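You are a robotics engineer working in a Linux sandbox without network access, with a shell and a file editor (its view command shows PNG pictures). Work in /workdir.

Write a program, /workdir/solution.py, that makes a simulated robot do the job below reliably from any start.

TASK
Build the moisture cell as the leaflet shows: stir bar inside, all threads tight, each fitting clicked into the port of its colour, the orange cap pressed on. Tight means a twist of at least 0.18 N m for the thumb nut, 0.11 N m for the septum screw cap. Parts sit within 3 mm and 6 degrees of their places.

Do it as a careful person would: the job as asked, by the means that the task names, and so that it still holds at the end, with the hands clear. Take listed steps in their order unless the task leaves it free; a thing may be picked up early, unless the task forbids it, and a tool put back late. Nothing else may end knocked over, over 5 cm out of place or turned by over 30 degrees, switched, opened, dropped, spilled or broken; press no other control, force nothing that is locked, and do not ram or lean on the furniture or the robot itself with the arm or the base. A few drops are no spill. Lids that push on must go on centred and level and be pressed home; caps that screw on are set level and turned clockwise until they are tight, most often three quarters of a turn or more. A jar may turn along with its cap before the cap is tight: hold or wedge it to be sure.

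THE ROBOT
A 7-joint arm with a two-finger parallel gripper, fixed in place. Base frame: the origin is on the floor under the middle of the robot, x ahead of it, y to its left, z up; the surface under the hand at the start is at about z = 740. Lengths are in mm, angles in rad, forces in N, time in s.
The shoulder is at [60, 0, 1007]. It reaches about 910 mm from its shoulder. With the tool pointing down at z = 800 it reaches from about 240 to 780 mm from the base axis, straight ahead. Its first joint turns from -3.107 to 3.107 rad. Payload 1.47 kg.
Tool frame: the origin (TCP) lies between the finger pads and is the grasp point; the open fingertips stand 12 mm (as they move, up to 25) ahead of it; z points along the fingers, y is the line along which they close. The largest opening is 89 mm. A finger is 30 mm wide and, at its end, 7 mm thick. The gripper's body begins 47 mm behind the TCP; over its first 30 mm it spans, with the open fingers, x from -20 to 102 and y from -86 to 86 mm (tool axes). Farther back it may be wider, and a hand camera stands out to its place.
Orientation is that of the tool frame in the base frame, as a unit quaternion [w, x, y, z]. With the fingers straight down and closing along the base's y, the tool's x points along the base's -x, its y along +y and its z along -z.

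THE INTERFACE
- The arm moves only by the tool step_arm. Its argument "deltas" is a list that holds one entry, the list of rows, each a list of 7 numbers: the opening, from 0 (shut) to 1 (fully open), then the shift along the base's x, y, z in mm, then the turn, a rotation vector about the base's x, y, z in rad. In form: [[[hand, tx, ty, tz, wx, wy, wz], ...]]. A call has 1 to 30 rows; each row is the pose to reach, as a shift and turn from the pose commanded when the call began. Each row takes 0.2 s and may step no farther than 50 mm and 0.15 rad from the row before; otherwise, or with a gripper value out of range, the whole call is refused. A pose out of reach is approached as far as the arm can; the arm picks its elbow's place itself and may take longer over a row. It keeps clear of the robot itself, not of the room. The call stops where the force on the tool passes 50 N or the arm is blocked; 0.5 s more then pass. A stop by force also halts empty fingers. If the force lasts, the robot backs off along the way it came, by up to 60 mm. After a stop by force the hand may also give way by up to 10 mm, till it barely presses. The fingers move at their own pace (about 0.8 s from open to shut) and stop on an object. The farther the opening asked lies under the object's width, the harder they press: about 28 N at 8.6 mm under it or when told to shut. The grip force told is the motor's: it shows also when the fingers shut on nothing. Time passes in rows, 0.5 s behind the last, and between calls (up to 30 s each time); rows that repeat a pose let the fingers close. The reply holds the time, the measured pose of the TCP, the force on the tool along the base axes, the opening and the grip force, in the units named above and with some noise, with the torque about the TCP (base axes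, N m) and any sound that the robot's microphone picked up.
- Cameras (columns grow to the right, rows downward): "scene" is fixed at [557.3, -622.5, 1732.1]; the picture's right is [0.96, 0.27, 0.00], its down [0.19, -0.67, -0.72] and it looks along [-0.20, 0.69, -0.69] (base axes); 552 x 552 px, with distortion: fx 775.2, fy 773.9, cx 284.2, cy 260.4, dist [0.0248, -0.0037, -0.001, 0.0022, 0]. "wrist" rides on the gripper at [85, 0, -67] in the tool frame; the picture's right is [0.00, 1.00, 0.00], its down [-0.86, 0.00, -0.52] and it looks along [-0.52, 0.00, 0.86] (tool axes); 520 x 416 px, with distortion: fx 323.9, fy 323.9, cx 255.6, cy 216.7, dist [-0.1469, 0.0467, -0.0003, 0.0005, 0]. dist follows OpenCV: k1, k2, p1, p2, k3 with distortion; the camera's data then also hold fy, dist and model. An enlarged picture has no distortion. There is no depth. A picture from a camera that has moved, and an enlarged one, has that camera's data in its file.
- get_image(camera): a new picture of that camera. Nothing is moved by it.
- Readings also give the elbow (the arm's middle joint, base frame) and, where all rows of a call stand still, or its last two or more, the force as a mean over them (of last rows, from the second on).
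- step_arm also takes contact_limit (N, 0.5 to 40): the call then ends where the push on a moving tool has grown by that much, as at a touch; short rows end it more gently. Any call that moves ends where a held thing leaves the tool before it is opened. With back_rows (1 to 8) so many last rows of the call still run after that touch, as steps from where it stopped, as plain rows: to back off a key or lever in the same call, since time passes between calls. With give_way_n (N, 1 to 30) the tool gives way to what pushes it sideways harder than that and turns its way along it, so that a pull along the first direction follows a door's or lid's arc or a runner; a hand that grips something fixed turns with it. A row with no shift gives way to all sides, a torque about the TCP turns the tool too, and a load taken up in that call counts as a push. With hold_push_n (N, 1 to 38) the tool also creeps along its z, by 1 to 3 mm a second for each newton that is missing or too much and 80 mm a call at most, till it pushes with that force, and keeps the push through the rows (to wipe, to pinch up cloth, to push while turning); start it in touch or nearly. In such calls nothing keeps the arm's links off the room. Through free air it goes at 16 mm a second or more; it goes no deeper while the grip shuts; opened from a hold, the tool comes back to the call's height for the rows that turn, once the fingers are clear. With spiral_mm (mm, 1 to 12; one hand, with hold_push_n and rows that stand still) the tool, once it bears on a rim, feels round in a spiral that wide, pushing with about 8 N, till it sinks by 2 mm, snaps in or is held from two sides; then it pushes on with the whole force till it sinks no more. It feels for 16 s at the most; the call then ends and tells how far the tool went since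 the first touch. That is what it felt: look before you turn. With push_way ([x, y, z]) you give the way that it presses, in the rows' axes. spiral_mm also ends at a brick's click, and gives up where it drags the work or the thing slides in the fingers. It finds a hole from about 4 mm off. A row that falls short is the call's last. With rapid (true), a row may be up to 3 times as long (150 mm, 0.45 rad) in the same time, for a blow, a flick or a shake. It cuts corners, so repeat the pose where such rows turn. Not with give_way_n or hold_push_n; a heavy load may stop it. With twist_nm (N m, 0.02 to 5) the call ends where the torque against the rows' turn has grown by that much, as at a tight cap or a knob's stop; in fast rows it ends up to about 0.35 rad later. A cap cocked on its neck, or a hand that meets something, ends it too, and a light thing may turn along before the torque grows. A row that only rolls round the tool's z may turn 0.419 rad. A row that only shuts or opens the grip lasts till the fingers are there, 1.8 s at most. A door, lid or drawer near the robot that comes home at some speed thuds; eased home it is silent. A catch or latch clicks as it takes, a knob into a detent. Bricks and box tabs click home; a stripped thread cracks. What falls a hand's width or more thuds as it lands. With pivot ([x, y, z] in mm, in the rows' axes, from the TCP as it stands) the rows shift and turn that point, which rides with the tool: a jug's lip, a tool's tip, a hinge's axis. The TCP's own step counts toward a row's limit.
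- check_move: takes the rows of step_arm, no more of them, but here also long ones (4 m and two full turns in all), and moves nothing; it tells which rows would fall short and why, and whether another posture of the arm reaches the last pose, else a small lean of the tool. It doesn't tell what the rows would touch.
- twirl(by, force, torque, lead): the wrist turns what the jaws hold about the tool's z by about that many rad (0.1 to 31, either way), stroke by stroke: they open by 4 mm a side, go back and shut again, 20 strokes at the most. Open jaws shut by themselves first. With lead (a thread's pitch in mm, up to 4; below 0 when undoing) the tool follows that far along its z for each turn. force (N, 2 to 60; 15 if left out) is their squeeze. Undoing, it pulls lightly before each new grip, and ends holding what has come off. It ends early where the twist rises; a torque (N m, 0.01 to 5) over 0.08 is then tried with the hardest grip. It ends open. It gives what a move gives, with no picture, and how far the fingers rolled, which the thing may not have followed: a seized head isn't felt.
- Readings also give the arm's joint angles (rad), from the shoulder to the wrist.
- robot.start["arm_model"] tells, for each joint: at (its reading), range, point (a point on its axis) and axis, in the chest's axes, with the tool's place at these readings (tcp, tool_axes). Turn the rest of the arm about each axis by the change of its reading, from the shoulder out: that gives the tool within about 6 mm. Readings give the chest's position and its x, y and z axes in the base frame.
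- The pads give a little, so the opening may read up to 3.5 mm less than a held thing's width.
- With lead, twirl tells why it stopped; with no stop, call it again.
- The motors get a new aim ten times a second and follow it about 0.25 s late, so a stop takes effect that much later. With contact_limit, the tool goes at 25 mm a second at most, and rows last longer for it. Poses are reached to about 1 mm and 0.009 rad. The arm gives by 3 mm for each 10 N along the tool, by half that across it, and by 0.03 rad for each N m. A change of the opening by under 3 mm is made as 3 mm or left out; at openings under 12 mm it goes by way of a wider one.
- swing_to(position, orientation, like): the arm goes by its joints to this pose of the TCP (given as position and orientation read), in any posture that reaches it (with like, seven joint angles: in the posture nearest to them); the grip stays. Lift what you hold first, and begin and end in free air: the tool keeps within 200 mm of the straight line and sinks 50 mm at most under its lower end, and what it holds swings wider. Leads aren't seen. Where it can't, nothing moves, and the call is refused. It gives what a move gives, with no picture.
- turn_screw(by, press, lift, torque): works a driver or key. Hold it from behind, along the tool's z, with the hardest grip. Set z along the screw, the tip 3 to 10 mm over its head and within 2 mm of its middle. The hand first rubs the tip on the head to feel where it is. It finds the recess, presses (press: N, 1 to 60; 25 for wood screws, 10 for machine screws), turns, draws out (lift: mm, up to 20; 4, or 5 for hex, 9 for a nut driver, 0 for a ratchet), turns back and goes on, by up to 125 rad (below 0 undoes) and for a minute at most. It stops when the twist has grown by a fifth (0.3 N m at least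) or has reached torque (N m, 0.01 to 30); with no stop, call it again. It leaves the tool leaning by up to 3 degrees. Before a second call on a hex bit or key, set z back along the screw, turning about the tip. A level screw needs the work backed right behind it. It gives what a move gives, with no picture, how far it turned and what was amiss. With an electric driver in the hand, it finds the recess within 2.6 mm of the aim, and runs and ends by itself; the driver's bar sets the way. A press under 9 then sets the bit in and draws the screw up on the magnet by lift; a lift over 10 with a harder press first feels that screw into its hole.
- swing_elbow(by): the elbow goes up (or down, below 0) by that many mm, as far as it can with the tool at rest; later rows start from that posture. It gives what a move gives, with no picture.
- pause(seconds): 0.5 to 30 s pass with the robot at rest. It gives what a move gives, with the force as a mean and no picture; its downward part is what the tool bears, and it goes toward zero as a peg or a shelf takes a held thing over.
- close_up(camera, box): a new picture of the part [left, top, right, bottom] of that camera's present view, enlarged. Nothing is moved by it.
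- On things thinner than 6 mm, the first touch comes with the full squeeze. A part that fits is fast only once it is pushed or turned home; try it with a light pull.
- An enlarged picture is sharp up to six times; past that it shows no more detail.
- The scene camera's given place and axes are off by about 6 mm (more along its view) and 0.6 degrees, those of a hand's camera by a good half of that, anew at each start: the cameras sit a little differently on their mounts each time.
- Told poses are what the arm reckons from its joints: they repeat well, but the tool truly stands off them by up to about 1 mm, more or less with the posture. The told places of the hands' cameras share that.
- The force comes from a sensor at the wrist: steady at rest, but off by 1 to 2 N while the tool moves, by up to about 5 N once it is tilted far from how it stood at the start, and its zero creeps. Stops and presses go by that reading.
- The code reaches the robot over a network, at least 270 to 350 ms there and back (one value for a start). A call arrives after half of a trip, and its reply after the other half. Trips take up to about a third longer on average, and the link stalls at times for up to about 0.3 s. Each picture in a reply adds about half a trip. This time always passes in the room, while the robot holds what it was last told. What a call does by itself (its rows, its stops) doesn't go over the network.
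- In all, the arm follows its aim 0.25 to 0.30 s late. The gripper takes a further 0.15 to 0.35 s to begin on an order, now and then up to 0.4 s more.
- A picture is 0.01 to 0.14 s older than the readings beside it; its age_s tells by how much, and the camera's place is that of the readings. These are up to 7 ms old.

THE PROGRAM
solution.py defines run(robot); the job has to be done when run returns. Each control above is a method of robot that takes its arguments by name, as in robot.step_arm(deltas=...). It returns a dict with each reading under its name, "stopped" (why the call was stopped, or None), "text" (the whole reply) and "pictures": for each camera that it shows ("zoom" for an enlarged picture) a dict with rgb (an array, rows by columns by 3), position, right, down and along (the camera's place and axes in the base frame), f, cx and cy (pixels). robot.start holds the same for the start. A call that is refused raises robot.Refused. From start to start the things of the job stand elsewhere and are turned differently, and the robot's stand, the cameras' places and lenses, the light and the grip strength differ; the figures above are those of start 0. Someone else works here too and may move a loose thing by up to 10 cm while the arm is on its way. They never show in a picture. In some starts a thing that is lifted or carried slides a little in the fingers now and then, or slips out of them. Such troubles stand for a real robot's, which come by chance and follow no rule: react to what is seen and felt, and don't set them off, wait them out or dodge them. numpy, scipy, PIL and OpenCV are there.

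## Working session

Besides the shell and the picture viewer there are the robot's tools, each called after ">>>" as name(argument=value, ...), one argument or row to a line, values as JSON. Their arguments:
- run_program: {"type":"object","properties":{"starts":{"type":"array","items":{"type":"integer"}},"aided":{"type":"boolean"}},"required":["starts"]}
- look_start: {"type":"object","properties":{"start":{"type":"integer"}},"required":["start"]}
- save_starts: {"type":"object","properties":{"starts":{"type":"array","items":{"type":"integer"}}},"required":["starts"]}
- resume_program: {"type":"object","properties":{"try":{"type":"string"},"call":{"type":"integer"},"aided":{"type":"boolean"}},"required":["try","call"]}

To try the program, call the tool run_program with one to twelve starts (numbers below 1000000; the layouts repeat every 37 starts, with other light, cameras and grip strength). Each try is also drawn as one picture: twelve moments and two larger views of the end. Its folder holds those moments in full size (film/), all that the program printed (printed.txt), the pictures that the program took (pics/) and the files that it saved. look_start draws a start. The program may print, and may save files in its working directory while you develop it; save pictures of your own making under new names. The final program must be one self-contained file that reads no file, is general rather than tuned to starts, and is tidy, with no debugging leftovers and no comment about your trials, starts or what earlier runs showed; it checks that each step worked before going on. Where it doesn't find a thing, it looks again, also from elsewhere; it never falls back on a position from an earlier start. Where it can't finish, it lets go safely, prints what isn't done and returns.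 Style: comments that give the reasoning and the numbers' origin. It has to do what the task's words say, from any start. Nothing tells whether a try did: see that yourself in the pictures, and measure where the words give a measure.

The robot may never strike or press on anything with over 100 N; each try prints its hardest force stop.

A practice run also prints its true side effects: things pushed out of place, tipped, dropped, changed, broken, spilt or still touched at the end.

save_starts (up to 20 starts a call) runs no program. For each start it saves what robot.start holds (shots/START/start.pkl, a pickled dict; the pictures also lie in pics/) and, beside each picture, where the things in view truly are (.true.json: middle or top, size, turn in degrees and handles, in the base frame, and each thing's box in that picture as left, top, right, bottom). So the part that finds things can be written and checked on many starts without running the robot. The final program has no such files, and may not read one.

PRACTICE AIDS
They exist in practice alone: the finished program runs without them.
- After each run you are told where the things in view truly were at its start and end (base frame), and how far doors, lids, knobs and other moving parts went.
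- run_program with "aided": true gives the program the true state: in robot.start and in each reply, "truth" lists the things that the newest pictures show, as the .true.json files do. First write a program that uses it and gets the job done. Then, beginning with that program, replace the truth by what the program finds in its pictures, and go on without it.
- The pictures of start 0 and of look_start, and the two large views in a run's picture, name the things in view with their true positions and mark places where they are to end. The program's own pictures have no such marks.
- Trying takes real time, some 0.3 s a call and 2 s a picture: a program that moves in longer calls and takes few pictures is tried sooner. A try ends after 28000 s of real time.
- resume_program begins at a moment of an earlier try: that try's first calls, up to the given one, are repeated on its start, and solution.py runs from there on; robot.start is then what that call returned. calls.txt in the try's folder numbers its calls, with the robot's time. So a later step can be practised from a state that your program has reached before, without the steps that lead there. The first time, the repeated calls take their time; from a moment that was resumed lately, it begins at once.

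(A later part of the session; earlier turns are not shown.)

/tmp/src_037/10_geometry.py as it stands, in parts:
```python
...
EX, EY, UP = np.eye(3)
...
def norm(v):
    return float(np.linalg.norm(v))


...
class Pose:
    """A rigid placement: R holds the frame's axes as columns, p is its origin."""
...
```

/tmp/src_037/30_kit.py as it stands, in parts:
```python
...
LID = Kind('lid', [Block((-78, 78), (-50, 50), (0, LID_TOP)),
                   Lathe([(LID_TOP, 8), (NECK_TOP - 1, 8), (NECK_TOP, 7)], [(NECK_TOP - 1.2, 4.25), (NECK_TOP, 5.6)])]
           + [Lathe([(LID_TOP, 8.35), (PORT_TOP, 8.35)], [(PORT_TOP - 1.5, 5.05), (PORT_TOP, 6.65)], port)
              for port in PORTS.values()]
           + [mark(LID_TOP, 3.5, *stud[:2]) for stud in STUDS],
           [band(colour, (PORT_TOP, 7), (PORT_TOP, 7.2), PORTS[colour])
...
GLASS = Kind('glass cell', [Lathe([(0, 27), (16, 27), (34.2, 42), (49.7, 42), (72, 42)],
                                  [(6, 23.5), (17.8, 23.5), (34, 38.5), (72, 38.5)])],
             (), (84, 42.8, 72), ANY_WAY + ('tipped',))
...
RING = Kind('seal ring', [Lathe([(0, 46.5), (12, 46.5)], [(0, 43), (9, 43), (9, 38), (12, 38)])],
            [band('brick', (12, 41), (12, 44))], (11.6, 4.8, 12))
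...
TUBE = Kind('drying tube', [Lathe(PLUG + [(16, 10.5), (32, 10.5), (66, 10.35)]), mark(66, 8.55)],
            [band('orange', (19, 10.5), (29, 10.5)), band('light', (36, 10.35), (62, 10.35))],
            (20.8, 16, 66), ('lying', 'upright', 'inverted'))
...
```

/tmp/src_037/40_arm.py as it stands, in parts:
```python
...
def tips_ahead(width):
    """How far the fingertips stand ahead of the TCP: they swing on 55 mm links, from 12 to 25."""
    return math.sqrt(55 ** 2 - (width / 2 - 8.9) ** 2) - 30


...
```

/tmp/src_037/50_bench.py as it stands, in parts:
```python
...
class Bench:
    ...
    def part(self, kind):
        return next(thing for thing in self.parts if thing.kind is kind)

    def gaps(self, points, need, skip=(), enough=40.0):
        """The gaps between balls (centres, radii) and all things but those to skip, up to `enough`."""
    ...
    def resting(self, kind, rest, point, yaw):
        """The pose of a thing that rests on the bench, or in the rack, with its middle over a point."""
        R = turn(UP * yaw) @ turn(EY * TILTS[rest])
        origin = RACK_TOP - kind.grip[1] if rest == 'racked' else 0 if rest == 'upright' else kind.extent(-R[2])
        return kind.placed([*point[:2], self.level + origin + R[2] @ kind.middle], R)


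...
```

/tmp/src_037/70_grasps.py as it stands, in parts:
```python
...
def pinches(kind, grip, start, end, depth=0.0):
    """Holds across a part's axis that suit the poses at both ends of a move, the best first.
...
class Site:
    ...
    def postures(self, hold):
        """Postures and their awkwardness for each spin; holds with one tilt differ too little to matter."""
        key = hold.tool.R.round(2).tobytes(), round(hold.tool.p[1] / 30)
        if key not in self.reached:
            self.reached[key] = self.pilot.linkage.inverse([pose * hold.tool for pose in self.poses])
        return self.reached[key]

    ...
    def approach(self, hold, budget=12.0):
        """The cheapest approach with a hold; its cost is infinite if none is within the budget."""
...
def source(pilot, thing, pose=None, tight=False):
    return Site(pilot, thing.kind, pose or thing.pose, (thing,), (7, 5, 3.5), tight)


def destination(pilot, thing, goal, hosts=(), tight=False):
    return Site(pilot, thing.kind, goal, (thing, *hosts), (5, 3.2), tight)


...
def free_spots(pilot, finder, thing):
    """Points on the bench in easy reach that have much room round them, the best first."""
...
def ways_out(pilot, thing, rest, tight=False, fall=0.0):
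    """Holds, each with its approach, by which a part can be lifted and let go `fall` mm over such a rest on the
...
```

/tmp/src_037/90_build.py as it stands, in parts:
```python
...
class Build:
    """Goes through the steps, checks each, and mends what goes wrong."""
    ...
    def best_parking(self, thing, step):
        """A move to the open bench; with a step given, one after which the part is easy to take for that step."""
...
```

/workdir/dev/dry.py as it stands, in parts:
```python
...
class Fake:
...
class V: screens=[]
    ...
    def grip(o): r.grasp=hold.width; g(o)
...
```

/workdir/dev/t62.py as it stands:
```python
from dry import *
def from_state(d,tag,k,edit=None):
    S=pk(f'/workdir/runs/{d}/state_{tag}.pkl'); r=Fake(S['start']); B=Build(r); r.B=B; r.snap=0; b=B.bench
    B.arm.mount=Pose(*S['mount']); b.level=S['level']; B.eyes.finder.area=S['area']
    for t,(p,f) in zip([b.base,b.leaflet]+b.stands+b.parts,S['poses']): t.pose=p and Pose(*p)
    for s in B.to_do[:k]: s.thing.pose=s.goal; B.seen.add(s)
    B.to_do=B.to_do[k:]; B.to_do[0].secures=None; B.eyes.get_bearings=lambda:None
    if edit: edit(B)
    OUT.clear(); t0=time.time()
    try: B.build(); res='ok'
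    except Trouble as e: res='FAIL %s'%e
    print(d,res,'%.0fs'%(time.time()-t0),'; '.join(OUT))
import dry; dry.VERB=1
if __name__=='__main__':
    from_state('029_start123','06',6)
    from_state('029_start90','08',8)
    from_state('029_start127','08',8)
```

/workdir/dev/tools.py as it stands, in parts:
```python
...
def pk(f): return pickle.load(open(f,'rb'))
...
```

>>> run_program(
  starts=[33,313],
  aided=true,
)

```text
start 33: the program ran to its end; ended at 460 s after 128 calls; force stops 0; side effects: none; picture: runs/040_start33/film.png
truly, at the start (base frame, mm): glass cell middle [343.0, 542.0, 776.0], turned 43.0 degrees; cell stir bar middle [118.0, 489.0, 744.0], turned -69.0 degrees; seal ring middle [316.0, 760.0, 746.0], turned -30.0 degrees; cell lid middle [315.0, 324.0, 754.0], turned -40.0 degrees; septum middle [396.0, 184.0, 748.0], turned -144.0 degrees; sieve cartridge middle [608.0, 307.0, 769.0], turned -141.0 degrees; thumb nut middle [285.0, 627.0, 748.0], turned 68.0 degrees; thumb nut middle [103.0, 624.0, 748.0], turned 7.0 degrees; septum screw cap middle [428.0, 606.0, 750.0], turned -34.0 degrees; platinum electrode middle [665.0, 376.0, 798.0], turned -47.0 degrees; dosing tip middle [732.0, 302.0, 795.0], turned -47.0 degrees; drain tube middle [699.0, 339.0, 795.0], turned -47.0 degrees; port stopper middle [657.0, 60.0, 748.0], turned -62.0 degrees; drying tube middle [514.0, 295.0, 750.0], turned 31.0 degrees; drying tube cap middle [465.0, 241.0, 753.0], turned -136.0 degrees; sieve stand middle [490.0, 151.0, 753.0], turned -45.0 degrees
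truly, at the end (base frame, mm): glass cell middle [480.0, 409.0, 811.0], turned 24.0 degrees; cell stir bar middle [485.0, 403.0, 783.0], turned -121.0 degrees; seal ring middle [370.0, 776.0, 746.0], turned -31.0 degrees; cell lid middle [315.0, 324.0, 754.0], turned -40.0 degrees; septum middle [396.0, 184.0, 748.0], turned -144.0 degrees; sieve cartridge middle [608.0, 307.0, 769.0], turned -141.0 degrees; thumb nut middle [285.0, 627.0, 748.0], turned 68.0 degrees; thumb nut middle [103.0, 624.0, 748.0], turned 7.0 degrees; septum screw cap middle [428.0, 606.0, 750.0], turned -34.0 degrees; platinum electrode middle [665.0, 376.0, 798.0], turned -47.0 degrees; dosing tip middle [732.0, 302.0, 795.0], turned -47.0 degrees; drain tube middle [699.0, 339.0, 795.0], turned -47.0 degrees; drying tube middle [514.0, 295.0, 750.0], turned 31.0 degrees; drying tube cap middle [465.0, 241.0, 753.0], turned -136.0 degrees; sieve stand middle [490.0, 151.0, 753.0], turned -45.0 degrees; electrode holder stand middle [699.0, 339.0, 772.0], turned -47.0 degrees
Trying again: the fingers can not get at the seal ring.
Trying again: the fingers can not get at the seal ring.
Trying again: the fingers can not get at the seal ring.
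Trying again: the fingers can not get at the seal ring.
Trying again: the fingers can not get at the seal ring.
Trying again: the fingers can not get at the seal ring.
Stopped: the fingers can not get at the seal ring. Not done: seal ring, lid, thumb nut, thumb nut, septum, septum screw cap, drying tube, sieve cartridge, orange cap, dosing tip, electrode, port stopper, drain tube.

start 313: the program ran to its end; ended at 198 s after 98 calls; force stops 0; side effects: none; picture: runs/040_start313/film.png
truly, at the start (base frame, mm): glass cell middle [208.0, 589.0, 776.0], turned 128.0 degrees; cell stir bar middle [104.0, 408.0, 744.0], turned -112.0 degrees; seal ring middle [-12.0, 649.0, 746.0], turned 19.0 degrees; cell lid middle [221.0, 305.0, 754.0], turned 167.0 degrees; septum middle [46.0, 430.0, 748.0], turned 92.0 degrees; sieve cartridge middle [399.0, 284.0, 769.0], turned 52.0 degrees; thumb nut middle [378.0, 218.0, 748.0], turned 78.0 degrees; thumb nut middle [154.0, 444.0, 748.0], turned 115.0 degrees; septum screw cap middle [201.0, 489.0, 750.0], turned -37.0 degrees; platinum electrode middle [516.0, 278.0, 798.0], turned -48.0 degrees; dosing tip middle [582.0, 203.0, 795.0], turned -48.0 degrees; drain tube middle [549.0, 240.0, 795.0], turned -48.0 degrees; port stopper middle [608.0, 134.0, 748.0], turned -158.0 degrees; drying tube middle [646.0, 289.0, 750.0], turned -72.0 degrees; drying tube cap middle [488.0, 49.0, 753.0], turned 45.0 degrees; septum stand middle [94.0, 532.0, 747.0], turned -45.0 degrees
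truly, at the end (base frame, mm): glass cell middle [339.0, 410.0, 811.0], turned 174.0 degrees; cell stir bar middle [347.0, 402.0, 783.0], turned -152.0 degrees; seal ring middle [338.0, 409.0, 844.0], turned -69.0 degrees; cell lid middle [221.0, 305.0, 754.0], turned 167.0 degrees; septum middle [46.0, 430.0, 748.0], turned 92.0 degrees; sieve cartridge middle [399.0, 284.0, 769.0], turned 52.0 degrees; thumb nut middle [378.0, 218.0, 748.0], turned 78.0 degrees; thumb nut middle [154.0, 444.0, 748.0], turned 115.0 degrees; septum screw cap middle [201.0, 489.0, 750.0], turned -37.0 degrees; platinum electrode middle [516.0, 278.0, 798.0], turned -48.0 degrees; dosing tip middle [582.0, 203.0, 795.0], turned -48.0 degrees; drain tube middle [549.0, 240.0, 795.0], turned -48.0 degrees; port stopper middle [608.0, 134.0, 748.0], turned -158.0 degrees; drying tube middle [646.0, 289.0, 750.0], turned -72.0 degrees; drying tube cap middle [488.0, 49.0, 753.0], turned 45.0 degrees; moisture cell leaflet middle [444.0, 632.0, 873.0], turned -37.0 degrees
Stopped: dev stop. Not done: lid, thumb nut, thumb nut, septum, septum screw cap, drying tube, sieve cartridge, orange cap, dosing tip, electrode, port stopper, drain tube.
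```

```bash
cd /workdir; for d in runs/040_start33 runs/040_start313; do echo $d; awk '/# DONE stir bar/{f=1} f&&/^#/' $d/log.txt | cut -c1-170 | head -50; done
```

```text
runs/040_start33
# DONE stir bar
# plan seal ring None
# park seal ring
# drag [253.13 729.22 766.13] [ 0.42  0.11 -0.9 ] [28.98  7.76  0.  ]
# find seal ring 0.79
# fallen seal ring 0.82 (array([342.43, 767.82, 746.03]), array([0., 0., 1.]))
# drag [274.86 755.96 768.48] [ 0.36  0.3  -0.88] [28.98  7.76  0.  ]
# find seal ring 0.8
# fallen seal ring 0.76 (array([370.27, 776.41, 746.03]), array([0., 0., 1.]))
# TROUBLE the fingers can not get at the seal ring
# bar [ 4.49 -5.52  0.  ] 0.77 0.44
# plan seal ring None
# park seal ring
# TROUBLE the fingers can not get at the seal ring
# bar [ 4.79 -5.51  0.  ] 0.77 0.45
# plan seal ring None
# park seal ring
# TROUBLE the fingers can not get at the seal ring
# bar [ 4.78 -5.6   0.  ] 0.73 0.44
# plan seal ring None
# park seal ring
# TROUBLE the fingers can not get at the seal ring
# bar [ 4.78 -5.58  0.  ] 0.74 0.44
# plan seal ring None
# park seal ring
# TROUBLE the fingers can not get at the seal ring
# bar [ 4.81 -5.57  0.  ] 0.73 0.43
# plan seal ring None
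# park seal ring
# TROUBLE the fingers can not get at the seal ring
# bar [ 4.65 -5.54  0.  ] 0.72 0.44
# plan seal ring None
# park seal ring
runs/040_start313
# DONE stir bar
# plan seal ring (np.float64(3.425), np.float64(5.538042017326157e-12), np.float64(9.651721876690506e-11), array([ 0.,  0., -1.]), array([ 0. , 40.7,  6.8]))
# inspect seal ring [0.57 0.29 0.  ] 0.88 0.7
# in hand [ 0.54  0.01 -0.21] [-0.01  0.   -0.  ] 0.86
# in hand [ 0.54  0.62 -1.84] [-0.05  0.01 -0.  ] 0.79
# sight glass cell [0.37 0.77 0.08] 0.61
# touch 2.94 [-0.3  -0.4   0.6   0.02 -0.    0.01]
# pushed -0.96 [ 0.9  -0.1   3.    0.01 -0.   -0.01] False
# in hand [0.55 0.26 0.16] [-0.01  0.01 -0.  ] 0.1
# in hand [ 0.31 -0.28  0.47] [-0.    0.01 -0.  ] 0.1
# in hand [ 0.69  0.59 -0.16] [-0.02  0.01 -0.  ] 0.11
# sight glass cell [0.95 0.39 0.14] 0.65
# on cell seal ring [-0.18 -0.29  0.3 ] [0.8  0.8  0.48 0.08 0.06]
```

View /workdir/runs/040_start33/film.png

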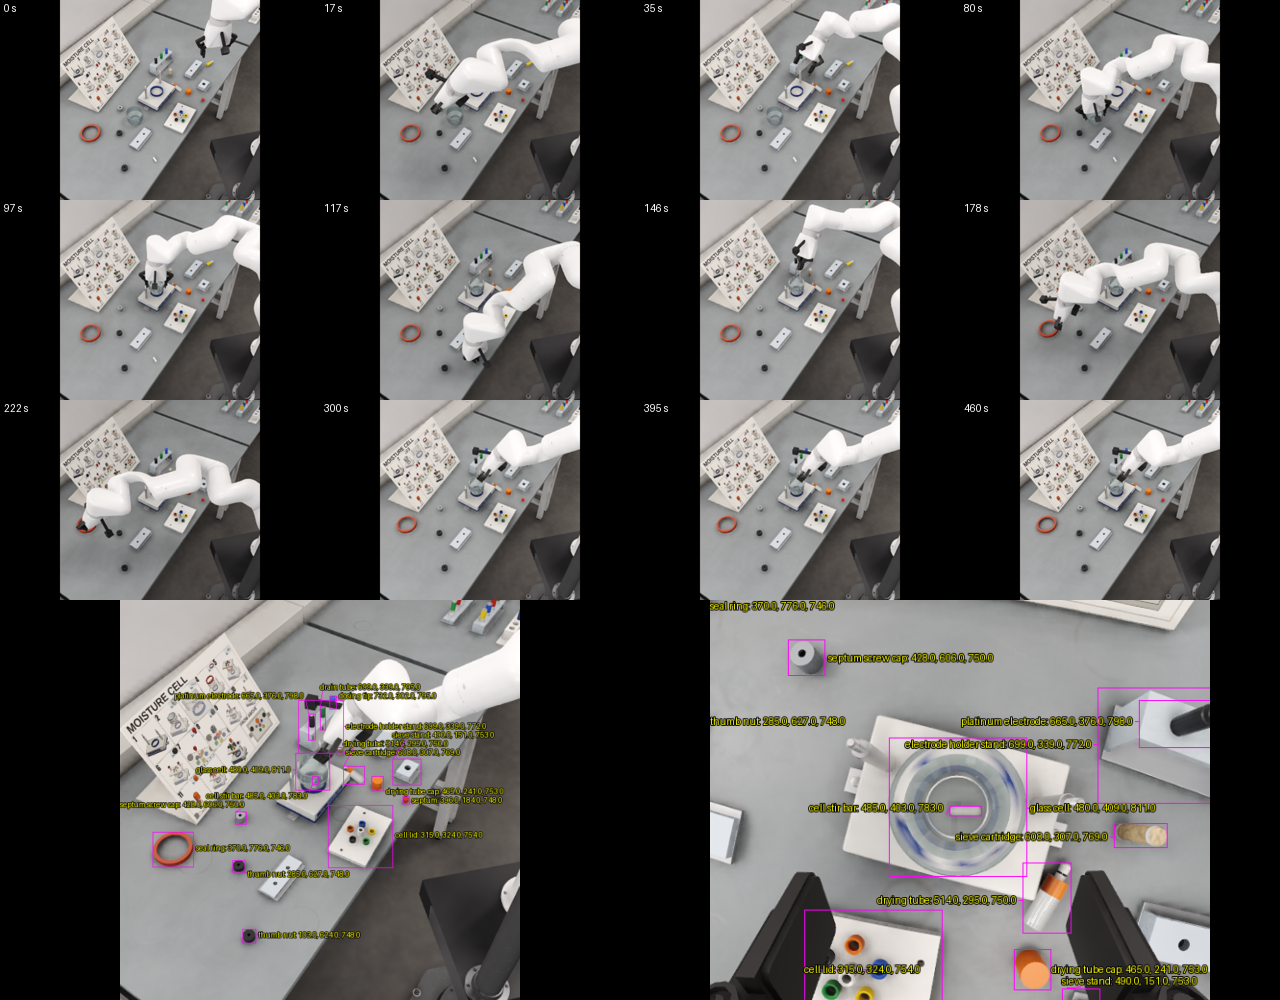

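```bash
cd /workdir/dev; cat > t76.py <<'E'
from dry import *
def load(tag):
    S=pk('/workdir/runs/%s.pkl'%tag); r=Fake(S['start']); B=Build(r); r.B=B; b=B.bench
    B.arm.mount=Pose(*S['mount']); b.level=S['level']; B.eyes.finder.area=S['area']
    for t,(p,f) in zip([b.base,b.leaflet]+b.stands+b.parts,S['poses']): t.pose=p and Pose(*p)
    B.to_do=B.to_do[15-S['todo']:]
    return B,b,r
if __name__=='__main__':
    B,b,r=load('040_start33/state_01')
    t=b.part(RING); print(t.middle, B.arm.linkage.shoulder, norm((t.middle-B.arm.linkage.shoulder)[:2]))
    end=b.resting(RING,'upright',(0,0),0)
    H=pinches(RING,RING.grip,t.pose,end,RING.grip[1])
    s=source(B.pilot,t)
    for h in H:
        print(round(h.cost,2), h.tool.axis, h.tool(UP*tips_ahead(h.width)), 'awk', s.postures(h)[1].min().round(2), 'appr', round(s.approach(h,20).cost,2))
E
time python t76.py | head -70; grep -n "took\|s$" /workdir/runs/040_start33/log.txt | awk '{print $NF}' | tr -d s | awk '{s+=$1} END {print s}'; tail -1 /workdir/runs/040_start33/log.txt;  tail -1 /workdir/runs/040_start313/log.txt; nproc; uptime
```

```text
[315.87 759.88 746.03] [  59.8    0.1 1006.9] 801.7693381200808
3.42 [ 0.  0. -1.] [ 0.  40.7  6.8] awk inf appr inf
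3.42 [ 0.  0. -1.] [  0.  -40.7   6.8] awk inf appr inf
3.64 [ 0.  0. -1.] [-3.  40.7  6.8] awk inf appr inf
3.64 [ 0.  0. -1.] [ -3.  -40.7   6.8] awk inf appr inf
3.64 [ 0.  0. -1.] [ 3.  40.7  6.8] awk inf appr inf
3.64 [ 0.  0. -1.] [  3.  -40.7   6.8] awk inf appr inf
3.98 [ 0.  0. -1.] [-8.  40.7  6.8] awk inf appr inf
3.98 [ 0.  0. -1.] [ -8.  -40.7   6.8] awk inf appr inf
3.98 [ 0.  0. -1.] [ 8.  40.7  6.8] awk inf appr inf
3.98 [ 0.  0. -1.] [  8.  -40.7   6.8] awk inf appr inf
5.14 [-0.2   0.   -0.98] [-8.  40.7  8.8] awk inf appr inf
5.14 [-0.2   0.   -0.98] [ -8.  -40.7   8.8] awk inf appr inf
5.14 [ 0.2   0.   -0.98] [ 8.  40.7  8.8] awk inf appr inf
5.14 [ 0.2   0.   -0.98] [  8.  -40.7   8.8] awk inf appr inf
5.61 [-0.2   0.   -0.98] [-3.  40.7  8.8] awk inf appr inf
5.61 [-0.2   0.   -0.98] [ -3.  -40.7   8.8] awk inf appr inf
5.61 [ 0.2   0.   -0.98] [ 3.  40.7  8.8] awk inf appr inf
5.61 [ 0.2   0.   -0.98] [  3.  -40.7   8.8] awk inf appr inf
5.97 [-0.2   0.   -0.98] [-8.  40.7  9.8] awk inf appr inf
5.97 [-0.2   0.   -0.98] [ -8.  -40.7   9.8] awk inf appr inf
5.97 [ 0.2   0.   -0.98] [ 8.  40.7  9.8] awk inf appr inf
5.97 [ 0.2   0.   -0.98] [  8.  -40.7   9.8] awk inf appr inf
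7.69 [ 0.83  0.   -0.56] [ 7.  40.7 17.8] awk 0.0 appr 0.0
7.69 [ 0.83  0.   -0.56] [  7.  -40.7  17.8] awk 0.03 appr 0.03
8.35 [ 0.92  0.   -0.38] [ 6.  40.7 19.8] awk 0.0 appr inf
8.35 [ 0.92  0.   -0.38] [  6.  -40.7  19.8] awk 0.02 appr inf
9.69 [-0.83  0.   -0.56] [-7.  40.7 17.8] awk 0.2 appr inf
9.69 [-0.83  0.   -0.56] [ -7.  -40.7  17.8] awk 0.37 appr inf
10.35 [-0.92  0.   -0.38] [-6.  40.7 19.8] awk 0.45 appr inf
10.35 [-0.92  0.   -0.38] [ -6.  -40.7  19.8] awk 0.41 appr inf
734
END 2311.667086839676
END 428.20120072364807
2
 13:05:46 up  5:52,  0 users,  load average: 0.12, 0.58, 0.67
real	0m1.002s
user	0m1.050s
sys	0m0.049s
```

```bash
cd /workdir/dev; cat > t77.py <<'E'
from t76 import *
B,b,r=load('040_start33/state_01')
t=b.part(RING)
W=ways_out(B.pilot,t,'upright'); print([(h.cost,a.cost,h.tool.axis) for h,a in W])
print(free_spots(B.pilot,B.eyes.finder,t))
for spot in free_spots(B.pilot,B.eyes.finder,t):
    end=destination(B.pilot,t,b.resting(RING,'upright',spot,0))
    for h,a in W: print(end.approach(h,20).cost)
print(B.best_parking(t,None), B.best_parking(t,B.to_do[1]))
E
time python t77.py; grep -h -A1 "(2, array(\[0., 0., 0., 0., 0., 0., 0.\])" /workdir/runs/036_start30[0-7]/log.txt | grep -o "w [0-9.]* [0-9.]*" | awk '$2>7 && $2<12' | sort | uniq -c | head -30
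```

```text
[(np.float64(7.686046729248993), np.float64(0.0036650772448312235), array([ 0.83,  0.  , -0.56])), (np.float64(7.686046729248993), np.float64(0.028528496549501146), array([ 0.83,  0.  , -0.56]))]
[]
None None
      1 w 10.9 27.6
      1 w 11.2 27.4
      1 w 11.2 27.6
      1 w 11.2 27.7
      1 w 11.3 28.0
      1 w 11.3 28.2
      1 w 11.5 27.6
      1 w 11.6 27.5
      1 w 11.6 28.0
      1 w 7.5 27.8
      2 w 7.6 27.9
      2 w 7.6 28.0
      1 w 7.7 27.5
      1 w 7.7 27.9
      1 w 7.7 28.5
real	0m2.253s
user	0m2.352s
sys	0m0.080s
```

```bash
cd /workdir/dev; sed -n 80,200p dry.py; cat t63.py t65.py; ls worlds | head -5; ls worlds | wc -l
```

```text
def world(i):
    f=f'/workdir/dev/worlds/{i}.pkl'
    S=pk(f); return S
def dry(i,seed=None):
    S=world(i); r=Fake(S['start']); B=Build(r); r.B=B; r.snap=0; b=B.bench
    def gb():
        B.arm.mount=Pose(*S['mount']); b.level=S['level']; B.eyes.finder.area=S['area']
        for t,p in zip([b.base,b.leaflet]+b.stands+b.parts,S['poses']): t.pose=p and Pose(*p)
        if seed is not None: shuffle(B,np.random.default_rng(seed))
    B.eyes.get_bearings=gb
    OUT.clear(); t=time.time()
    try: B.build(); B.withdraw(); res='ok'
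    except Trouble as e: res='FAIL %s'%e
    except Exception: res=traceback.format_exc()
    print(i,seed,res,r.n,'calls %.0fs'%(time.time()-t),'|','; '.join(OUT),flush=True)
    return B
def shuffle(B,rng):
    b=B.bench; base=b.base.pose; sh=B.arm.linkage.shoulder
    loose=[t for t in b.parts if t.kind.rests[0]!='racked']; old={t:t.pose for t in loose}
    for t in loose: t.pose=None
    for t in sorted(loose,key=lambda t:-t.kind.radius):
        rest='lying' if t.kind in (BAR,TUBE,STOPPER) else 'upright'
        while True:
            p=base([rng.uniform(-420,420),rng.uniform(-165,130),0]); pose=b.resting(t.kind,rest,p,rng.uniform(0,6.3))
            if 300<norm((p-sh)[:2])<735 and B.eyes.finder.inside(p)>t.kind.radius+10 and b.room(pose(husk(t.kind)),0)>14: break
        t.pose=pose
if __name__=='__main__':
    VERB='-v' in sys.argv
    for a in sys.argv[1:]:
        if a!='-v': i,_,s=a.partition(':'); dry(int(i),int(s) if s else None)
from t62 import *
import dry
SW=[]
_sw=Fake.swing_to
def sw(s,position,orientation,like):
    SW.extend(np.linspace(s.q,like,5)); return _sw(s,position,orientation,like)
Fake.swing_to=sw
for a in sys.argv[1:]:
    d,tag=a.split('/'); SW.clear(); from_state(d,tag,int(tag)); Q=np.array(SW)
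    fold=np.maximum(np.abs(Q[:,2])-.3,0)*np.maximum(Q[:,3]-2.6,0); print('   fold %.3f'%fold.max(),Q[fold.argmax()],'max q3',Q[np.abs(Q[:,2]).argmax()],'max q4',Q[Q[:,3].argmax()])
from dry import *
import dry
_sw=Fake.swing_to
def sw(s,position,orientation,like):
    Q=np.linspace(s.q,like,5); fold=np.maximum(np.abs(Q[:,2])-.3,0)*np.maximum(Q[:,3]-2.6,0)
    if fold.max()>0.2: OUT.append('FOLD %.2f'%fold.max())
    if fold.max()>0.3: raise s.Refused('fold')
    return _sw(s,position,orientation,like)
Fake.swing_to=sw
for seed in range(int(sys.argv[1]),int(sys.argv[2])):
    dry.dry([0,1,2,3,4,5,6,7,8,9,11,12,13][seed%13],seed)
0.pkl
1.pkl
10.pkl
11.pkl
12.pkl
14
```

```bash
cd /workdir/dev; cat > t78.py <<'E'
from t76 import *
seen={}
for f in sorted(glob.glob('/workdir/runs/0[2-4]*_start*/state_00.pkl'),reverse=True):
    n=int(f.split('start')[1].split('/')[0])
    if n%37 not in seen: seen[n%37]=f[len('/workdir/runs/'):-4]
if __name__=='__main__':
  print(len(seen), sorted(set(range(37))-set(seen)))
  for k in sorted(seen):
    try:
        B,b,r=load(seen[k])
        out=[]
        for kind in (RING,GLASS,LID,TUBE):
            t=b.part(kind); sp=free_spots(B.pilot,B.eyes.finder,t)
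            out.append('%s r%.0f %s'%(kind.name[:4],norm((t.middle-B.arm.linkage.shoulder)[:2]),[int(b.gaps(p[None],0,(t,),130)[0]) for p in sp]))
        far=max((norm((t.middle-B.arm.linkage.shoulder)[:2]),t.kind.name) for t in b.parts if t.pose)
        print(k,*out,'far %.0f %s'%far)
    except Exception as e: print(k,seen[k],repr(e))
E
time python t78.py
```

```text
30 [19, 30, 31, 32, 34, 35, 36]
0 seal r709 [130, 99, 130, 130] glas r569 [130, 130, 102, 130] lid r325 [130, 130] dryi r432 [128, 130, 130, 123] far 709 seal ring
1 seal r674 [130, 130, 130] glas r731 [130, 130, 130] lid r346 [130, 130, 130] dryi r254 [130, 130, 130, 130] far 731 glass cell
2 seal r755 [130, 130, 130] glas r588 [130, 130, 94, 130] lid r324 [130] dryi r427 [130, 130, 130, 130] far 755 seal ring
3 seal r734 [130, 104] glas r660 [130, 89, 104] lid r422 [119] dryi r510 [130, 130, 59, 49] far 789 thumb nut
4 seal r640 [130, 120] glas r637 [118, 114] lid r386 [] dryi r670 [130, 115, 81, 59] far 720 dosing tip
5 seal r651 [100, 112] glas r667 [112, 85, 91] lid r396 [] dryi r543 [130, 126, 77, 85] far 712 thumb nut
6 seal r630 [121, 130] glas r688 [130] lid r456 [130] dryi r426 [130, 111, 65, 58] far 803 septum
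7 seal r590 [130, 130, 126] glas r594 [103, 126] lid r386 [] dryi r790 [130, 124, 90, 65] far 790 drying tube
8 seal r753 [118, 130, 92] glas r671 [115, 130, 130] lid r383 [130] dryi r743 [130, 130, 85, 57] far 753 seal ring
9 seal r711 [130] glas r640 [130, 101] lid r456 [130] dryi r636 [130, 100, 102, 43] far 711 seal ring
10 seal r646 [130, 130, 118] glas r559 [130, 125, 102] lid r365 [130] dryi r643 [130, 129, 112, 84] far 687 dosing tip
11 seal r603 [130, 119, 130, 102] glas r645 [130, 99, 102] lid r390 [127] dryi r501 [127, 129, 130, 112] far 667 dosing tip
12 seal r839 [111] glas r641 [130, 120, 86] lid r448 [] dryi r714 [130, 74, 94, 69] far 839 seal ring
13 seal r679 [130, 116, 130, 94] glas r566 [130, 116, 111, 90] lid r362 [] dryi r552 [128, 127, 130, 77] far 679 seal ring
14 seal r677 [130, 124, 98] glas r524 [130, 98, 92, 84] lid r346 [] dryi r659 [124, 66, 69, 98] far 719 dosing tip
15 seal r712 [130, 107, 130] glas r660 [130, 97, 130] lid r376 [120] dryi r609 [130, 130, 70, 102] far 712 seal ring
16 seal r700 [105, 129] glas r806 [129] lid r444 [130] dryi r722 [130, 130, 100, 84] far 806 glass cell
17 seal r654 [130, 130, 130] glas r607 [130, 130] lid r345 [130] dryi r654 [130, 130, 95, 76] far 654 drying tube
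18 seal r414 [130, 108, 117, 114] glas r473 [117, 114, 87, 99] lid r271 [] dryi r579 [121, 128, 117, 87] far 689 port stopper
20 seal r764 [130, 130] glas r616 [111, 130, 130] lid r346 [130, 130] dryi r468 [130, 130, 130, 58] far 764 seal ring
21 seal r745 [130, 130] glas r429 [130, 84, 102] lid r434 [124] dryi r692 [130, 127, 79, 57] far 842 orange cap
22 seal r685 [119, 130] glas r571 [130, 130] lid r391 [130] dryi r702 [130, 120, 68, 99] far 702 drying tube
23 seal r669 [122] glas r694 [101, 97] lid r449 [] dryi r591 [130, 86, 66, 99] far 721 thumb nut
24 seal r677 [130, 128, 98, 130] glas r643 [124, 128, 130, 89] lid r322 [130, 130] dryi r261 [130, 129, 130, 126] far 677 seal ring
25 seal r525 [128, 130, 130, 130] glas r449 [130, 130, 130, 104] lid r305 [130, 130, 130] dryi r329 [130, 130, 130, 130] far 600 dosing tip
26 seal r805 [130] glas r604 [119, 129, 86, 95] lid r386 [130] dryi r743 [130, 97, 124, 54] far 805 seal ring
27 seal r717 [129, 130, 101, 130] glas r580 [130, 130, 100, 130] lid r356 [130, 130] dryi r379 [130, 130, 130, 130] far 717 seal ring
28 seal r577 [130, 130, 102, 130] glas r571 [130, 130, 130, 102] lid r261 [125, 130] dryi r270 [130, 130, 130, 130] far 639 port stopper
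29 seal r797 [130, 130, 110] glas r556 [130, 130, 111, 95] lid r402 [130, 130] dryi r694 [130, 130, 130, 100] far 797 seal ring
33 seal r802 [] glas r612 [97] lid r412 [] dryi r541 [130, 116, 66, 69] far 802 seal ring
real	0m2.876s
user	0m2.948s
sys	0m0.088s
```

```bash
cd /workdir; for f in $(grep -l "# park seal ring" runs/0[2-3]*/log.txt); do echo $f; awk '/# park seal ring/{f=1} /# DONE seal ring/{f=0} f&&/^#/' $f | cut -c1-130 | head -14; done | head -90
```

```text
runs/030_start160/log.txt
# park seal ring
# inspect seal ring [ 0.15 -1.4   0.  ] 0.89 0.77
# in hand [-0.42  0.92 -4.18] [-0.01 -0.06 -0.02] 0.61
# in hand [-1.73  1.69 -2.81] [-0.03 -0.04 -0.06] 0.71
# in hand [-1.66 -0.35 -2.78] [-0.   -0.11 -0.01] 0.06
# in hand [-6.28 -0.57 -1.26] [ 0.   -0.06 -0.  ] 0.34
# in hand [-7.68  0.31  1.43] [ 0.02 -0.12  0.04] 0.1
# bar [ 1.05 -7.47  0.  ] 0.78 0.36
# plan seal ring (np.float64(3.425), np.float64(2.3476667112697082e-09), np.float64(1.0945598552814065e-09), array([ 0.,  0., -1.]
# inspect seal ring [0.29 0.41 0.  ] 0.56 0.7
# in hand [ 1.25  0.31 -0.99] [-0.01  0.   -0.  ] 0.88
# in hand [ 1.15  0.41 -0.96] [-0.01  0.   -0.  ] 0.81
# sight glass cell [1.07 1.5  0.17] 0.56
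# touch 6.63 [-0.2  -0.4  -0.1   0.03  0.03  0.02]
runs/031_start197/log.txt
# park seal ring
# inspect seal ring [-0.48 -0.19  0.  ] 0.7 0.77
# in hand [-1.6   1.46 -2.89] [-0.02 -0.05 -0.03] 0.68
# in hand [-2.05  1.83 -2.57] [-0.02 -0.03 -0.03] 0.79
# in hand [-0.14  0.06 -0.14] [-0. -0. -0.] 0.03
# in hand [-8.16 -0.01  0.79] [-0.01 -0.09 -0.01] 0.26
# in hand [-1.16 -0.16 -2.31] [-0.  -0.1 -0. ] 0.06
# bar [16.4  -1.99  0.  ] 0.62 0.5
# plan seal ring (np.float64(3.425), np.float64(4.69114472445308e-09), np.float64(2.5532186700479993e-09), array([ 0.,  0., -1.]),
# inspect seal ring [ 0.31 -0.3   0.  ] 0.89 0.77
# in hand [-0.13  0.44 -0.12] [0. 0. 0.] 0.88
# TROUBLE the arm stopped on its way (the held thing left the tool; the commanded pose is now the measured one)
# find seal ring 0.81
# fallen seal ring 0.76 (array([316.02, 577.16, 745.47]), array([0., 0., 1.]))
runs/035_start21/log.txt
# park seal ring
# inspect seal ring [0.61 1.22 0.  ] 0.56 0.7
# in hand [-2.24  0.97 -3.87] [-0.03 -0.06 -0.04] 0.68
# in hand [-1.75  0.98 -4.77] [-0.01 -0.02 -0.02] 0.83
# in hand [-0.02  0.14 -0.07] [0. 0. 0.] 0.04
# in hand [-4.9  -1.6  -2.21] [ 0.   -0.12  0.  ] 0.24
# in hand [-3.31  0.11  0.87] [-0.01 -0.   -0.01] 0.1
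# bar [ -3.29 -12.74   0.  ] 0.73 0.4
# plan seal ring (np.float64(3.425), np.float64(1.4456073503458433e-09), np.float64(7.849715283068563e-10), array([ 0.,  0., -1.])
# inspect seal ring [1.03 0.37 0.  ] 0.53 0.7
# in hand [ 0.36 -0.22 -0.87] [-0.01  0.   -0.  ] 0.89
# in hand [ 0.34 -0.15 -0.87] [-0.01  0.   -0.  ] 0.81
# sight glass cell [-0.04  1.07  0.05] 0.73
# touch 1.12 [-0.2  -0.1   0.6  -0.01 -0.01  0.  ]
runs/035_start57/log.txt
# park seal ring
# inspect seal ring [ 0.5  -1.68  0.  ] 0.88 0.76
# in hand [2.07 0.53 0.78] [-0.03  0.13 -0.  ] 0.29
# in hand [0.31 0.11 0.18] [-0. -0. -0.] 0.04
# in hand [-1.24 -0.25 -0.71] [-0.   -0.09 -0.  ] 0.08
# in hand [2.25 0.07 1.12] [0.  0.1 0. ] 0.05
# inspect seal ring [-4.31  6.15  0.  ] 0.62 0.73
# inspect seal ring [ 0.85 -0.06  0.  ] 0.65 0.73
# in hand [2.34 0.46 0.92] [-0.03  0.13 -0.  ] 0.32
# in hand [2.28 0.51 0.95] [-0.03  0.13 -0.  ] 0.28
# in hand [0.37 0.03 0.22] [-0.01 -0.   -0.  ] 0.04
# in hand [-1.22 -0.34 -0.95] [ 0.01 -0.1   0.  ] 0.08
# in hand [0.31 0.14 0.05] [0. 0. 0.] 0.04
# bar [ 5.46 11.58  0.  ] 0.76 0.35
runs/035_start63/log.txt
# park seal ring
# inspect seal ring [-0.29 -0.67  0.  ] 0.92 0.8
# in hand [-2.09  1.28 -3.73] [-0.03 -0.07 -0.05] 0.6
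# in hand [-2.44  1.66 -3.8 ] [-0.03 -0.04 -0.05] 0.77
# in hand [-0.96 -0.06 -2.27] [-0.  -0.1 -0. ] 0.03
# in hand [-5.73 -0.59 -1.38] [ 0.   -0.08  0.  ] 0.3
# in hand [-7.78 -0.04  1.69] [ 0.02 -0.11  0.05] 0.11
# bar [ -1.66 -12.74   0.  ] 0.75 0.43
# plan seal ring (np.float64(3.425), np.float64(4.650180811881132e-11), np.float64(4.7706223479269946e-11), array([ 0.,  0., -1.])
# inspect seal ring [-0.06 -0.71  0.  ] 0.9 0.76
# in hand [-0.32  0.05 -0.62] [-0.01  0.    0.  ] 0.88
# in hand [-0.34  0.18 -0.63] [-0.01 -0.    0.  ] 0.78
# sight glass cell [-0.8  -0.28  0.07] 0.67
# touch 0.21 [-0.2   0.1   0.7  -0.05 -0.02 -0.01]
runs/035_start66/log.txt
# park seal ring
# inspect seal ring [0.55 0.9  0.  ] 0.57 0.72
# in hand [-1.25 -1.11 -4.88] [ 0.01 -0.04  0.02] 0.75
# in hand [-1.09 -1.29 -4.78] [ 0.01 -0.02  0.02] 0.81
# in hand [-4.99  1.73 -2.13] [ 0.   -0.14  0.  ] 0.26
# in hand [-0.13 -0.29 -0.19] [-0.    0.   -0.01] 0.03
# in hand [-3.39  0.12  0.75] [ 0.01 -0.    0.01] 0.09
# bar [-3.91  5.2   0.  ] 0.78 0.35
# plan seal ring (np.float64(3.425), np.float64(1.1336225571588903e-09), np.float64(9.701540015508638e-10), array([ 0.,  0., -1.])
# inspect seal ring [ 0.49 -0.39  0.  ] 0.89 0.74
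# in hand [ 0.12  0.41 -0.48] [-0.   -0.01  0.  ] 0.87
# in hand [ 0.08  0.49 -0.53] [-0.01 -0.01  0.  ] 0.86
# sight glass cell [ 0.98  2.01 -0.07] 0.54
# touch 6.97 [-0.2   0.    0.2  -0.02  0.    0.02]
```

```bash
cd /workdir; ls runs/037_start313 | head; sed -n 70,135p runs/037_start313/calls.txt | cut -c1-150; cat runs/037_start313/printed.txt | head -20; awk '/=== STATE 02/{f=1} f' runs/040_start313/log.txt | cut -c1-200 | head -50
```

```text
calls.txt
film
film.png
pics
printed.txt
solution.py
70 152.1 s step_arm
71 156.2 s swing_to
72 159.8 s swing_to
73 161.1 s swing_to
74 161.5 s close_up
75 163.7 s step_arm
76 165.7 s step_arm
77 167.2 s step_arm
78 169.1 s step_arm
79 169.4 s close_up
80 172.4 s step_arm
81 175.5 s swing_to
82 177.6 s swing_to
83 178.9 s step_arm
84 179.3 s close_up
85 181.8 s step_arm
86 182.9 s step_arm
87 185.0 s step_arm
88 186.3 s step_arm
89 187.6 s step_arm
90 205.2 s step_arm
91 206.4 s step_arm
92 208.0 s step_arm
93 209.3 s step_arm
94 210.4 s step_arm
95 211.8 s step_arm
96 213.1 s step_arm
97 214.4 s step_arm
98 215.6 s swing_to
99 216.9 s step_arm
100 217.3 s close_up
101 219.8 s step_arm
102 220.9 s step_arm
103 223.0 s step_arm
104 224.3 s step_arm
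105 225.4 s step_arm
106 226.7 s step_arm
107 244.2 s step_arm
108 245.6 s step_arm
109 247.1 s step_arm
110 248.4 s step_arm
111 249.7 s step_arm
112 251.0 s step_arm
113 252.4 s step_arm
114 253.6 s swing_to
115 254.9 s step_arm
116 255.3 s close_up
117 257.9 s step_arm
118 259.0 s step_arm
119 260.1 s step_arm
120 261.2 s step_arm
121 263.3 s step_arm
122 264.6 s step_arm
123 265.7 s step_arm
124 267.0 s step_arm
125 284.5 s step_arm
126 285.8 s step_arm
127 287.4 s step_arm
128 288.7 s step_arm
129 289.8 s step_arm
130 291.1 s step_arm
131 292.8 s step_arm
132 294.7 s step_arm
133 295.9 s step_arm
134 296.2 s close_up
135 299.5 s close_up
Trying again: the seal ring is not at its place.
Trying again: the fingers did not close on the seal ring.
Trying again: the seal ring could not be taken.
Trying again: the fingers did not close on the seal ring.
Trying again: the seal ring could not be taken.
Trying again: the fingers did not close on the seal ring.
Stopped: the seal ring could not be taken. Not done: seal ring, lid, thumb nut, thumb nut, septum, septum screw cap, drying tube, sieve cartridge, orange cap, dosing tip, electrode, port stopper, drain tube.
=== STATE 02 call 70
# DONE stir bar
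# plan seal ring (np.float64(3.425), np.float64(5.538042017326157e-12), np.float64(9.651721876690506e-11), array([ 0.,  0., -1.]), array([ 0. , 40.7,  6.8]))
71 step_arm (2, array([0.29, 0.  , 0.  , 0.  , 0.  , 0.  , 0.  ]), {}) t 153.1 p [365.5, 379.9, 929.8] F [-0.15, -0.29, -1.96] T [0.18, 0.1, 0.01] w 25.5 0.1 2.7s
72 swing_to {} t 156.0 p [219.7, 572.7, 915.9] F [0.1, -0.5, -1.4] T [0.09, 0.08, -0.01] w 25.5 0.0 q [1.196, 0.504, 0.002, 1.517, 0.304, 1.194, -0.559] dq 0.00 4.1s
73 swing_to {} t 158.8 p [-42.5, 676.4, 887.0] F [0.3, 0.0, -0.1] T [0.01, 0.05, 0.01] w 25.5 0.1 q [1.721, 0.869, 0.0, 0.986, 0.0, 1.285, 0.873] dq 0.00 3.2s
74 swing_to {} t 160.1 p [-42.5, 676.4, 816.8] F [0.4, -0.2, 0.0] T [0.01, 0.06, 0.01] w 25.5 0.1 q [1.717, 0.927, 0.005, 1.087, -0.005, 1.127, 0.874] dq 0.01 1.5s
75 close_up None
# inspect seal ring [0.57 0.29 0.  ] 0.88 0.7
76 step_arm (2, array([  0.29,   0.47,   0.37, -30.63,   0.  ,  -0.  ,  -0.  ]), {}) t 162.2 p [-42.6, 676.9, 785.1] F [0.1, 0.1, -0.2] T [-0.02, 0.02, 0.02] w 25.5 0.0 2.0s
77 step_arm (1, array([ 0.29,  0.31, -0.06,  0.53,  0.  ,  0.  ,  0.  ]), {}) t 163.3 p [-42.1, 677.2, 786.8] F [0.3, 0.1, -0.2] T [-0.02, 0.05, 0.02] w 25.5 0.0 1.9s
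78 step_arm (4, array([  0.29,  -0.  ,  -0.  , -15.63,   0.  ,   0.  ,   0.  ]), {'contact_limit': 4.0}) t 165.0 p [-41.9, 676.9, 770.7] F [0.1, 0.1, -0.2] T [0.0, 0.01, 0.03] w 25.5 0.0 2.0s
79 step_arm (2, array([0., 0., 0., 0., 0., 0., 0.]), {}) t 166.9 p [-41.9, 677.0, 770.9] F [0.06, 0.11, -0.16] T [-0.01, 0.03, 0.02] w 11.3 27.9 3.1s
80 close_up None
# in hand [ 0.54  0.01 -0.21] [-0.01  0.   -0.  ] 0.86
81 step_arm (1, array([ 0.,  0.,  0., 30.,  0.,  0.,  0.]), {}) t 170.2 p [-41.5, 676.0, 800.1] F [0.1, -0.1, -0.6] T [0.03, 0.02, 0.01] w 11.3 28.2 6.2s
82 swing_to {} t 173.4 p [367.4, 437.9, 993.1] F [0.1, 0.1, -0.6] T [-0.01, 0.0, 0.0] w 10.8 28.1 q [0.955, 0.201, 0.005, 1.717, -0.002, 1.222, 1.744] dq 0.00 8.5s
83 swing_to {} t 174.7 p [367.2, 437.9, 923.1] F [-0.1, 0.0, -0.6] T [0.0, -0.02, 0.02] w 10.8 28.0 q [0.949, 0.253, 0.01, 1.854, -0.005, 1.033, 1.745] dq 0.01 3.5s
84 step_arm (2, array([  0.  ,   0.31,  -0.45, -30.2 ,  -0.  ,   0.  ,   0.  ]), {}) t 176.1 p [367.5, 437.4, 893.0] F [0.1, 0.0, -0.5] T [0.01, 0.01, 0.02] w 10.8 28.2 3.7s
85 close_up None
# in hand [ 0.54  0.62 -1.84] [-0.05  0.01 -0.  ] 0.79
# sight glass cell [0.37 0.77 0.08] 0.61
86 step_arm (3, array([  0.  ,  -0.38,   0.5 , -12.1 ,   0.04,  -0.03,   0.  ]), {'contact_limit': 7}) t 178.9 p [367.2, 437.2, 880.5] F [0.2, 0.1, -0.2] T [-0.02, 0.02, 0.01] w 10.8 27.8 5.6s
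87 step_arm (1, array([ 0.  , -0.01,  0.38,  0.15,  0.  ,  0.  ,  0.  ]), {}) t 180.1 p [367.0, 437.5, 880.7] F [0.1, 0.0, -0.2] T [-0.01, 0.0, 0.02] w 10.8 28.2 2.6s
88 step_arm (1, array([0.  , 0.04, 0.17, 0.03, 0.  , 0.  , 0.  ]), {}) t 181.2 p [367.0, 437.5, 880.6] F [0.1, 0.1, -0.2] T [-0.01, 0.01, 0.02] w 10.8 28.3 2.8s
89 step_arm (6, array([  0. ,  -0. ,  -0. , -13.8,   0. ,   0. ,   0. ]), {'contact_limit': 4.0}) t 183.4 p [367.5, 439.0, 871.7] F [-0.2, -0.3, 0.4] T [0.01, 0.01, 0.03] w 10.8 27.9 stopped in row 6:
# touch 2.94 [-0.3  -0.4   0.6   0.02 -0.    0.01]
90 step_arm (2, array([ 0.  , -1.01, -1.42, -4.88,  0.  , -0.  ,  0.  ]), {}) t 184.7 p [366.7, 437.6, 868.8] F [1.0, 0.0, 2.8] T [0.0, 0.01, 0.01] w 10.8 28.1 4.9s
# pushed -0.96 [ 0.9  -0.1   3.    0.01 -0.   -0.01] False
91 step_arm (1, array([ 0.  ,  1.21,  0.5 ,  2.67,  0.  , -0.  , -0.  ]), {}) t 185.8 p [367.2, 437.8, 868.8] F [-0.7, -0.2, 0.5] T [-0.01, 0.05, 0.02] w 10.8 27.3 4.6s
92 step_arm (2, array([0.24, 0.  , 0.  , 0.  , 0.  , 0.  , 0.  ]), {}) t 187.6 p [367.3, 437.5, 869.4] F [0.12, 0.03, -0.11] T [-0.01, 0.02, 0.01] w 22.1 0.0 4.2s
93 step_arm (5, array([ 0.24,  0.  ,  0.  , 12.  ,  0.  ,  0.  ,  0.  ]), {}) t 189.5 p [367.2, 437.5, 881.3] F [0.1, 0.2, -0.3] T [-0.02, 0.01, 0.01] w 22.1 0.2 3.3s
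94 step_arm (1, array([ 0.24,  0.  ,  0.  , 30.  ,  0.  ,  0.  ,  0.  ]), {}) t 190.6 p [367.4, 436.9, 910.9] F [0.1, 0.1, -0.5] T [-0.01, 0.01, 0.01] w 22.1 0.1 1.6s
95 close_up None
# in hand [0.55 0.26 0.16] [-0.01  0.01 -0.  ] 0.1
# in hand [ 0.31 -0.28  0.47] [-0.    0.01 -0.  ] 0.1
# in hand [ 0.69  0.59 -0.16] [-0.02  0.01 -0.  ] 0.11
96 close_up None
# sight glass cell [0.95 0.39 0.14] 0.65
# on cell seal ring [-0.18 -0.29  0.3 ] [0.8  0.8  0.48 0.08 0.06]
truth [('seal ring', array([ -0.47,  -0.28, 104.04]), 0)]
=== STATE 03 call 96
97 step_arm (1, array([ 0.24,  0.  ,  0.  , 15.  ,  0.  ,  0.  ,  0.  ]), {}) t 195.6 p [367.5, 437.5, 926.5] F [0.1, 0.3, -0.3] T [-0.03, 0.02, 0.01] w 22.1 0.0 3.2s
98 step_arm (2, array([1., 0., 0., 0., 0., 0., 0.]), {}) t 197.9 p [367.6, 437.5, 926.4] F [0.11, 0.27, -0.36] T [-0.04, 0.01, 0.01] w 88.8 0.0 3.0s
END 428.20120072364807
```

```bash
cd /workdir/dev; cat ed.py; grep -n "RING_WALL" ../src/*; sed -n 1,110p ../src/10_geometry.py
```

```text
def sub(f,a,b,n=1):
    p='/workdir/src/'+f; s=open(p).read(); assert s.count(a)>=1,(f,a); assert n!=1 or s.count(a)==1,(f,a,s.count(a)); open(p,'w').write(s.replace(a,b))
def between(f,a,b,new):
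    p='/workdir/src/'+f; s=open(p).read(); i=s.index(a); j=s.index(b,i) if b else len(s); open(p,'w').write(s[:i]+new+s[j:])
GEO,VIS,KIT,ARM,BEN,FIN,GRA,EYE,HAN,BUI='10_geometry.py 20_vision.py 30_kit.py 40_arm.py 50_bench.py 60_finding.py 70_grasps.py 80_eyes.py 85_hands.py 90_build.py'.split()
../src/70_grasps.py:7:RING_WALL = 40.7  # a flat pad bridges 3 mm of the ring's inside, so the jaws' middle lies on this radius
../src/70_grasps.py:71:        holds = [Hold(hold.tool.shifted(EY * y), width, hold.cost) for hold in holds for y in (RING_WALL, -RING_WALL)
"""Builds the moisture cell in the order of its leaflet.

The hand camera is calibrated on the cell's base, and each part is found by fitting its model to the edges
and colours in the pictures. For each part a hold is planned that suits both where it lies and where it
goes; if there is none, it is first moved to the open bench. Parts are lowered by touch, pressed till they
click or turned till they are tight, and looked at in their places before the next step begins.

Lengths are in mm, angles in rad, forces in N."""

import collections
import contextlib
import functools
import itertools
import math

import cv2
import numpy as np
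from scipy import linalg, ndimage
from scipy.spatial.transform import Rotation

EX, EY, UP = np.eye(3)


# ---------------------------------------------------------------- geometry

def unit(v):
    v = np.asarray(v, float)
    return v / np.maximum(np.linalg.norm(v, axis=-1, keepdims=True), 1e-12)


def norm(v):
    return float(np.linalg.norm(v))


def wrap(angle):
    return (angle + math.pi) % (2 * math.pi) - math.pi


def turn(rotvec):
    return cv2.Rodrigues(np.asarray(rotvec, float))[0]


def rotvec_of(R):
    return Rotation.from_matrix(R).as_rotvec()


def heading(angle):
    return np.array([math.cos(angle), math.sin(angle), 0.0])


def bearing(v):
    return math.atan2(v[1], v[0])


def angle_between(a, b):
    return math.atan2(norm(np.cross(a, b)), float(np.dot(a, b)))


def shortest_turn(a, b):
    """The smallest rotation that takes direction a to direction b."""
    return turn(unit(np.cross(a, b)) * angle_between(a, b))


class Pose:
    """A rigid placement: R holds the frame's axes as columns, p is its origin."""

    def __init__(self, p=(0, 0, 0), R=None):
        self.p = np.array(p, float)
        self.R = np.eye(3) if R is None else np.array(R, float)

    def __call__(self, points):
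        return np.asarray(points, float) @ self.R.T + self.p

    def __mul__(self, other):
        return Pose(self(other.p), self.R @ other.R)

    def local(self, points):
        return (np.asarray(points, float) - self.p) @ self.R

    def inverse(self):
        return Pose(-self.p @ self.R, self.R.T)

    def shifted(self, shift):
        return Pose(self.p + shift, self.R)

    def turned(self, R, about):
        return Pose(about + R @ (self.p - about), R @ self.R)

    @property
    def axis(self):
        return self.R[:, 2]

    @property
    def yaw(self):
        return bearing(self.R[:, 0])


def upright(p, yaw=0.0):
    return Pose(p, turn(UP * yaw))


class Lathe:
    """A solid of revolution about its z: outer and inner outlines as (height, radius), rising.

    A clear one hides nothing; on a smooth one the bends of the outline don't show as rims."""

    def __init__(self, outer, inner=None, at=(0, 0, 0), clear=False, smooth=False):
        self.outer = np.array(outer, float)
        self.inner = None if inner is None else np.array(inner, float)
        self.at = np.array(at, float)
```

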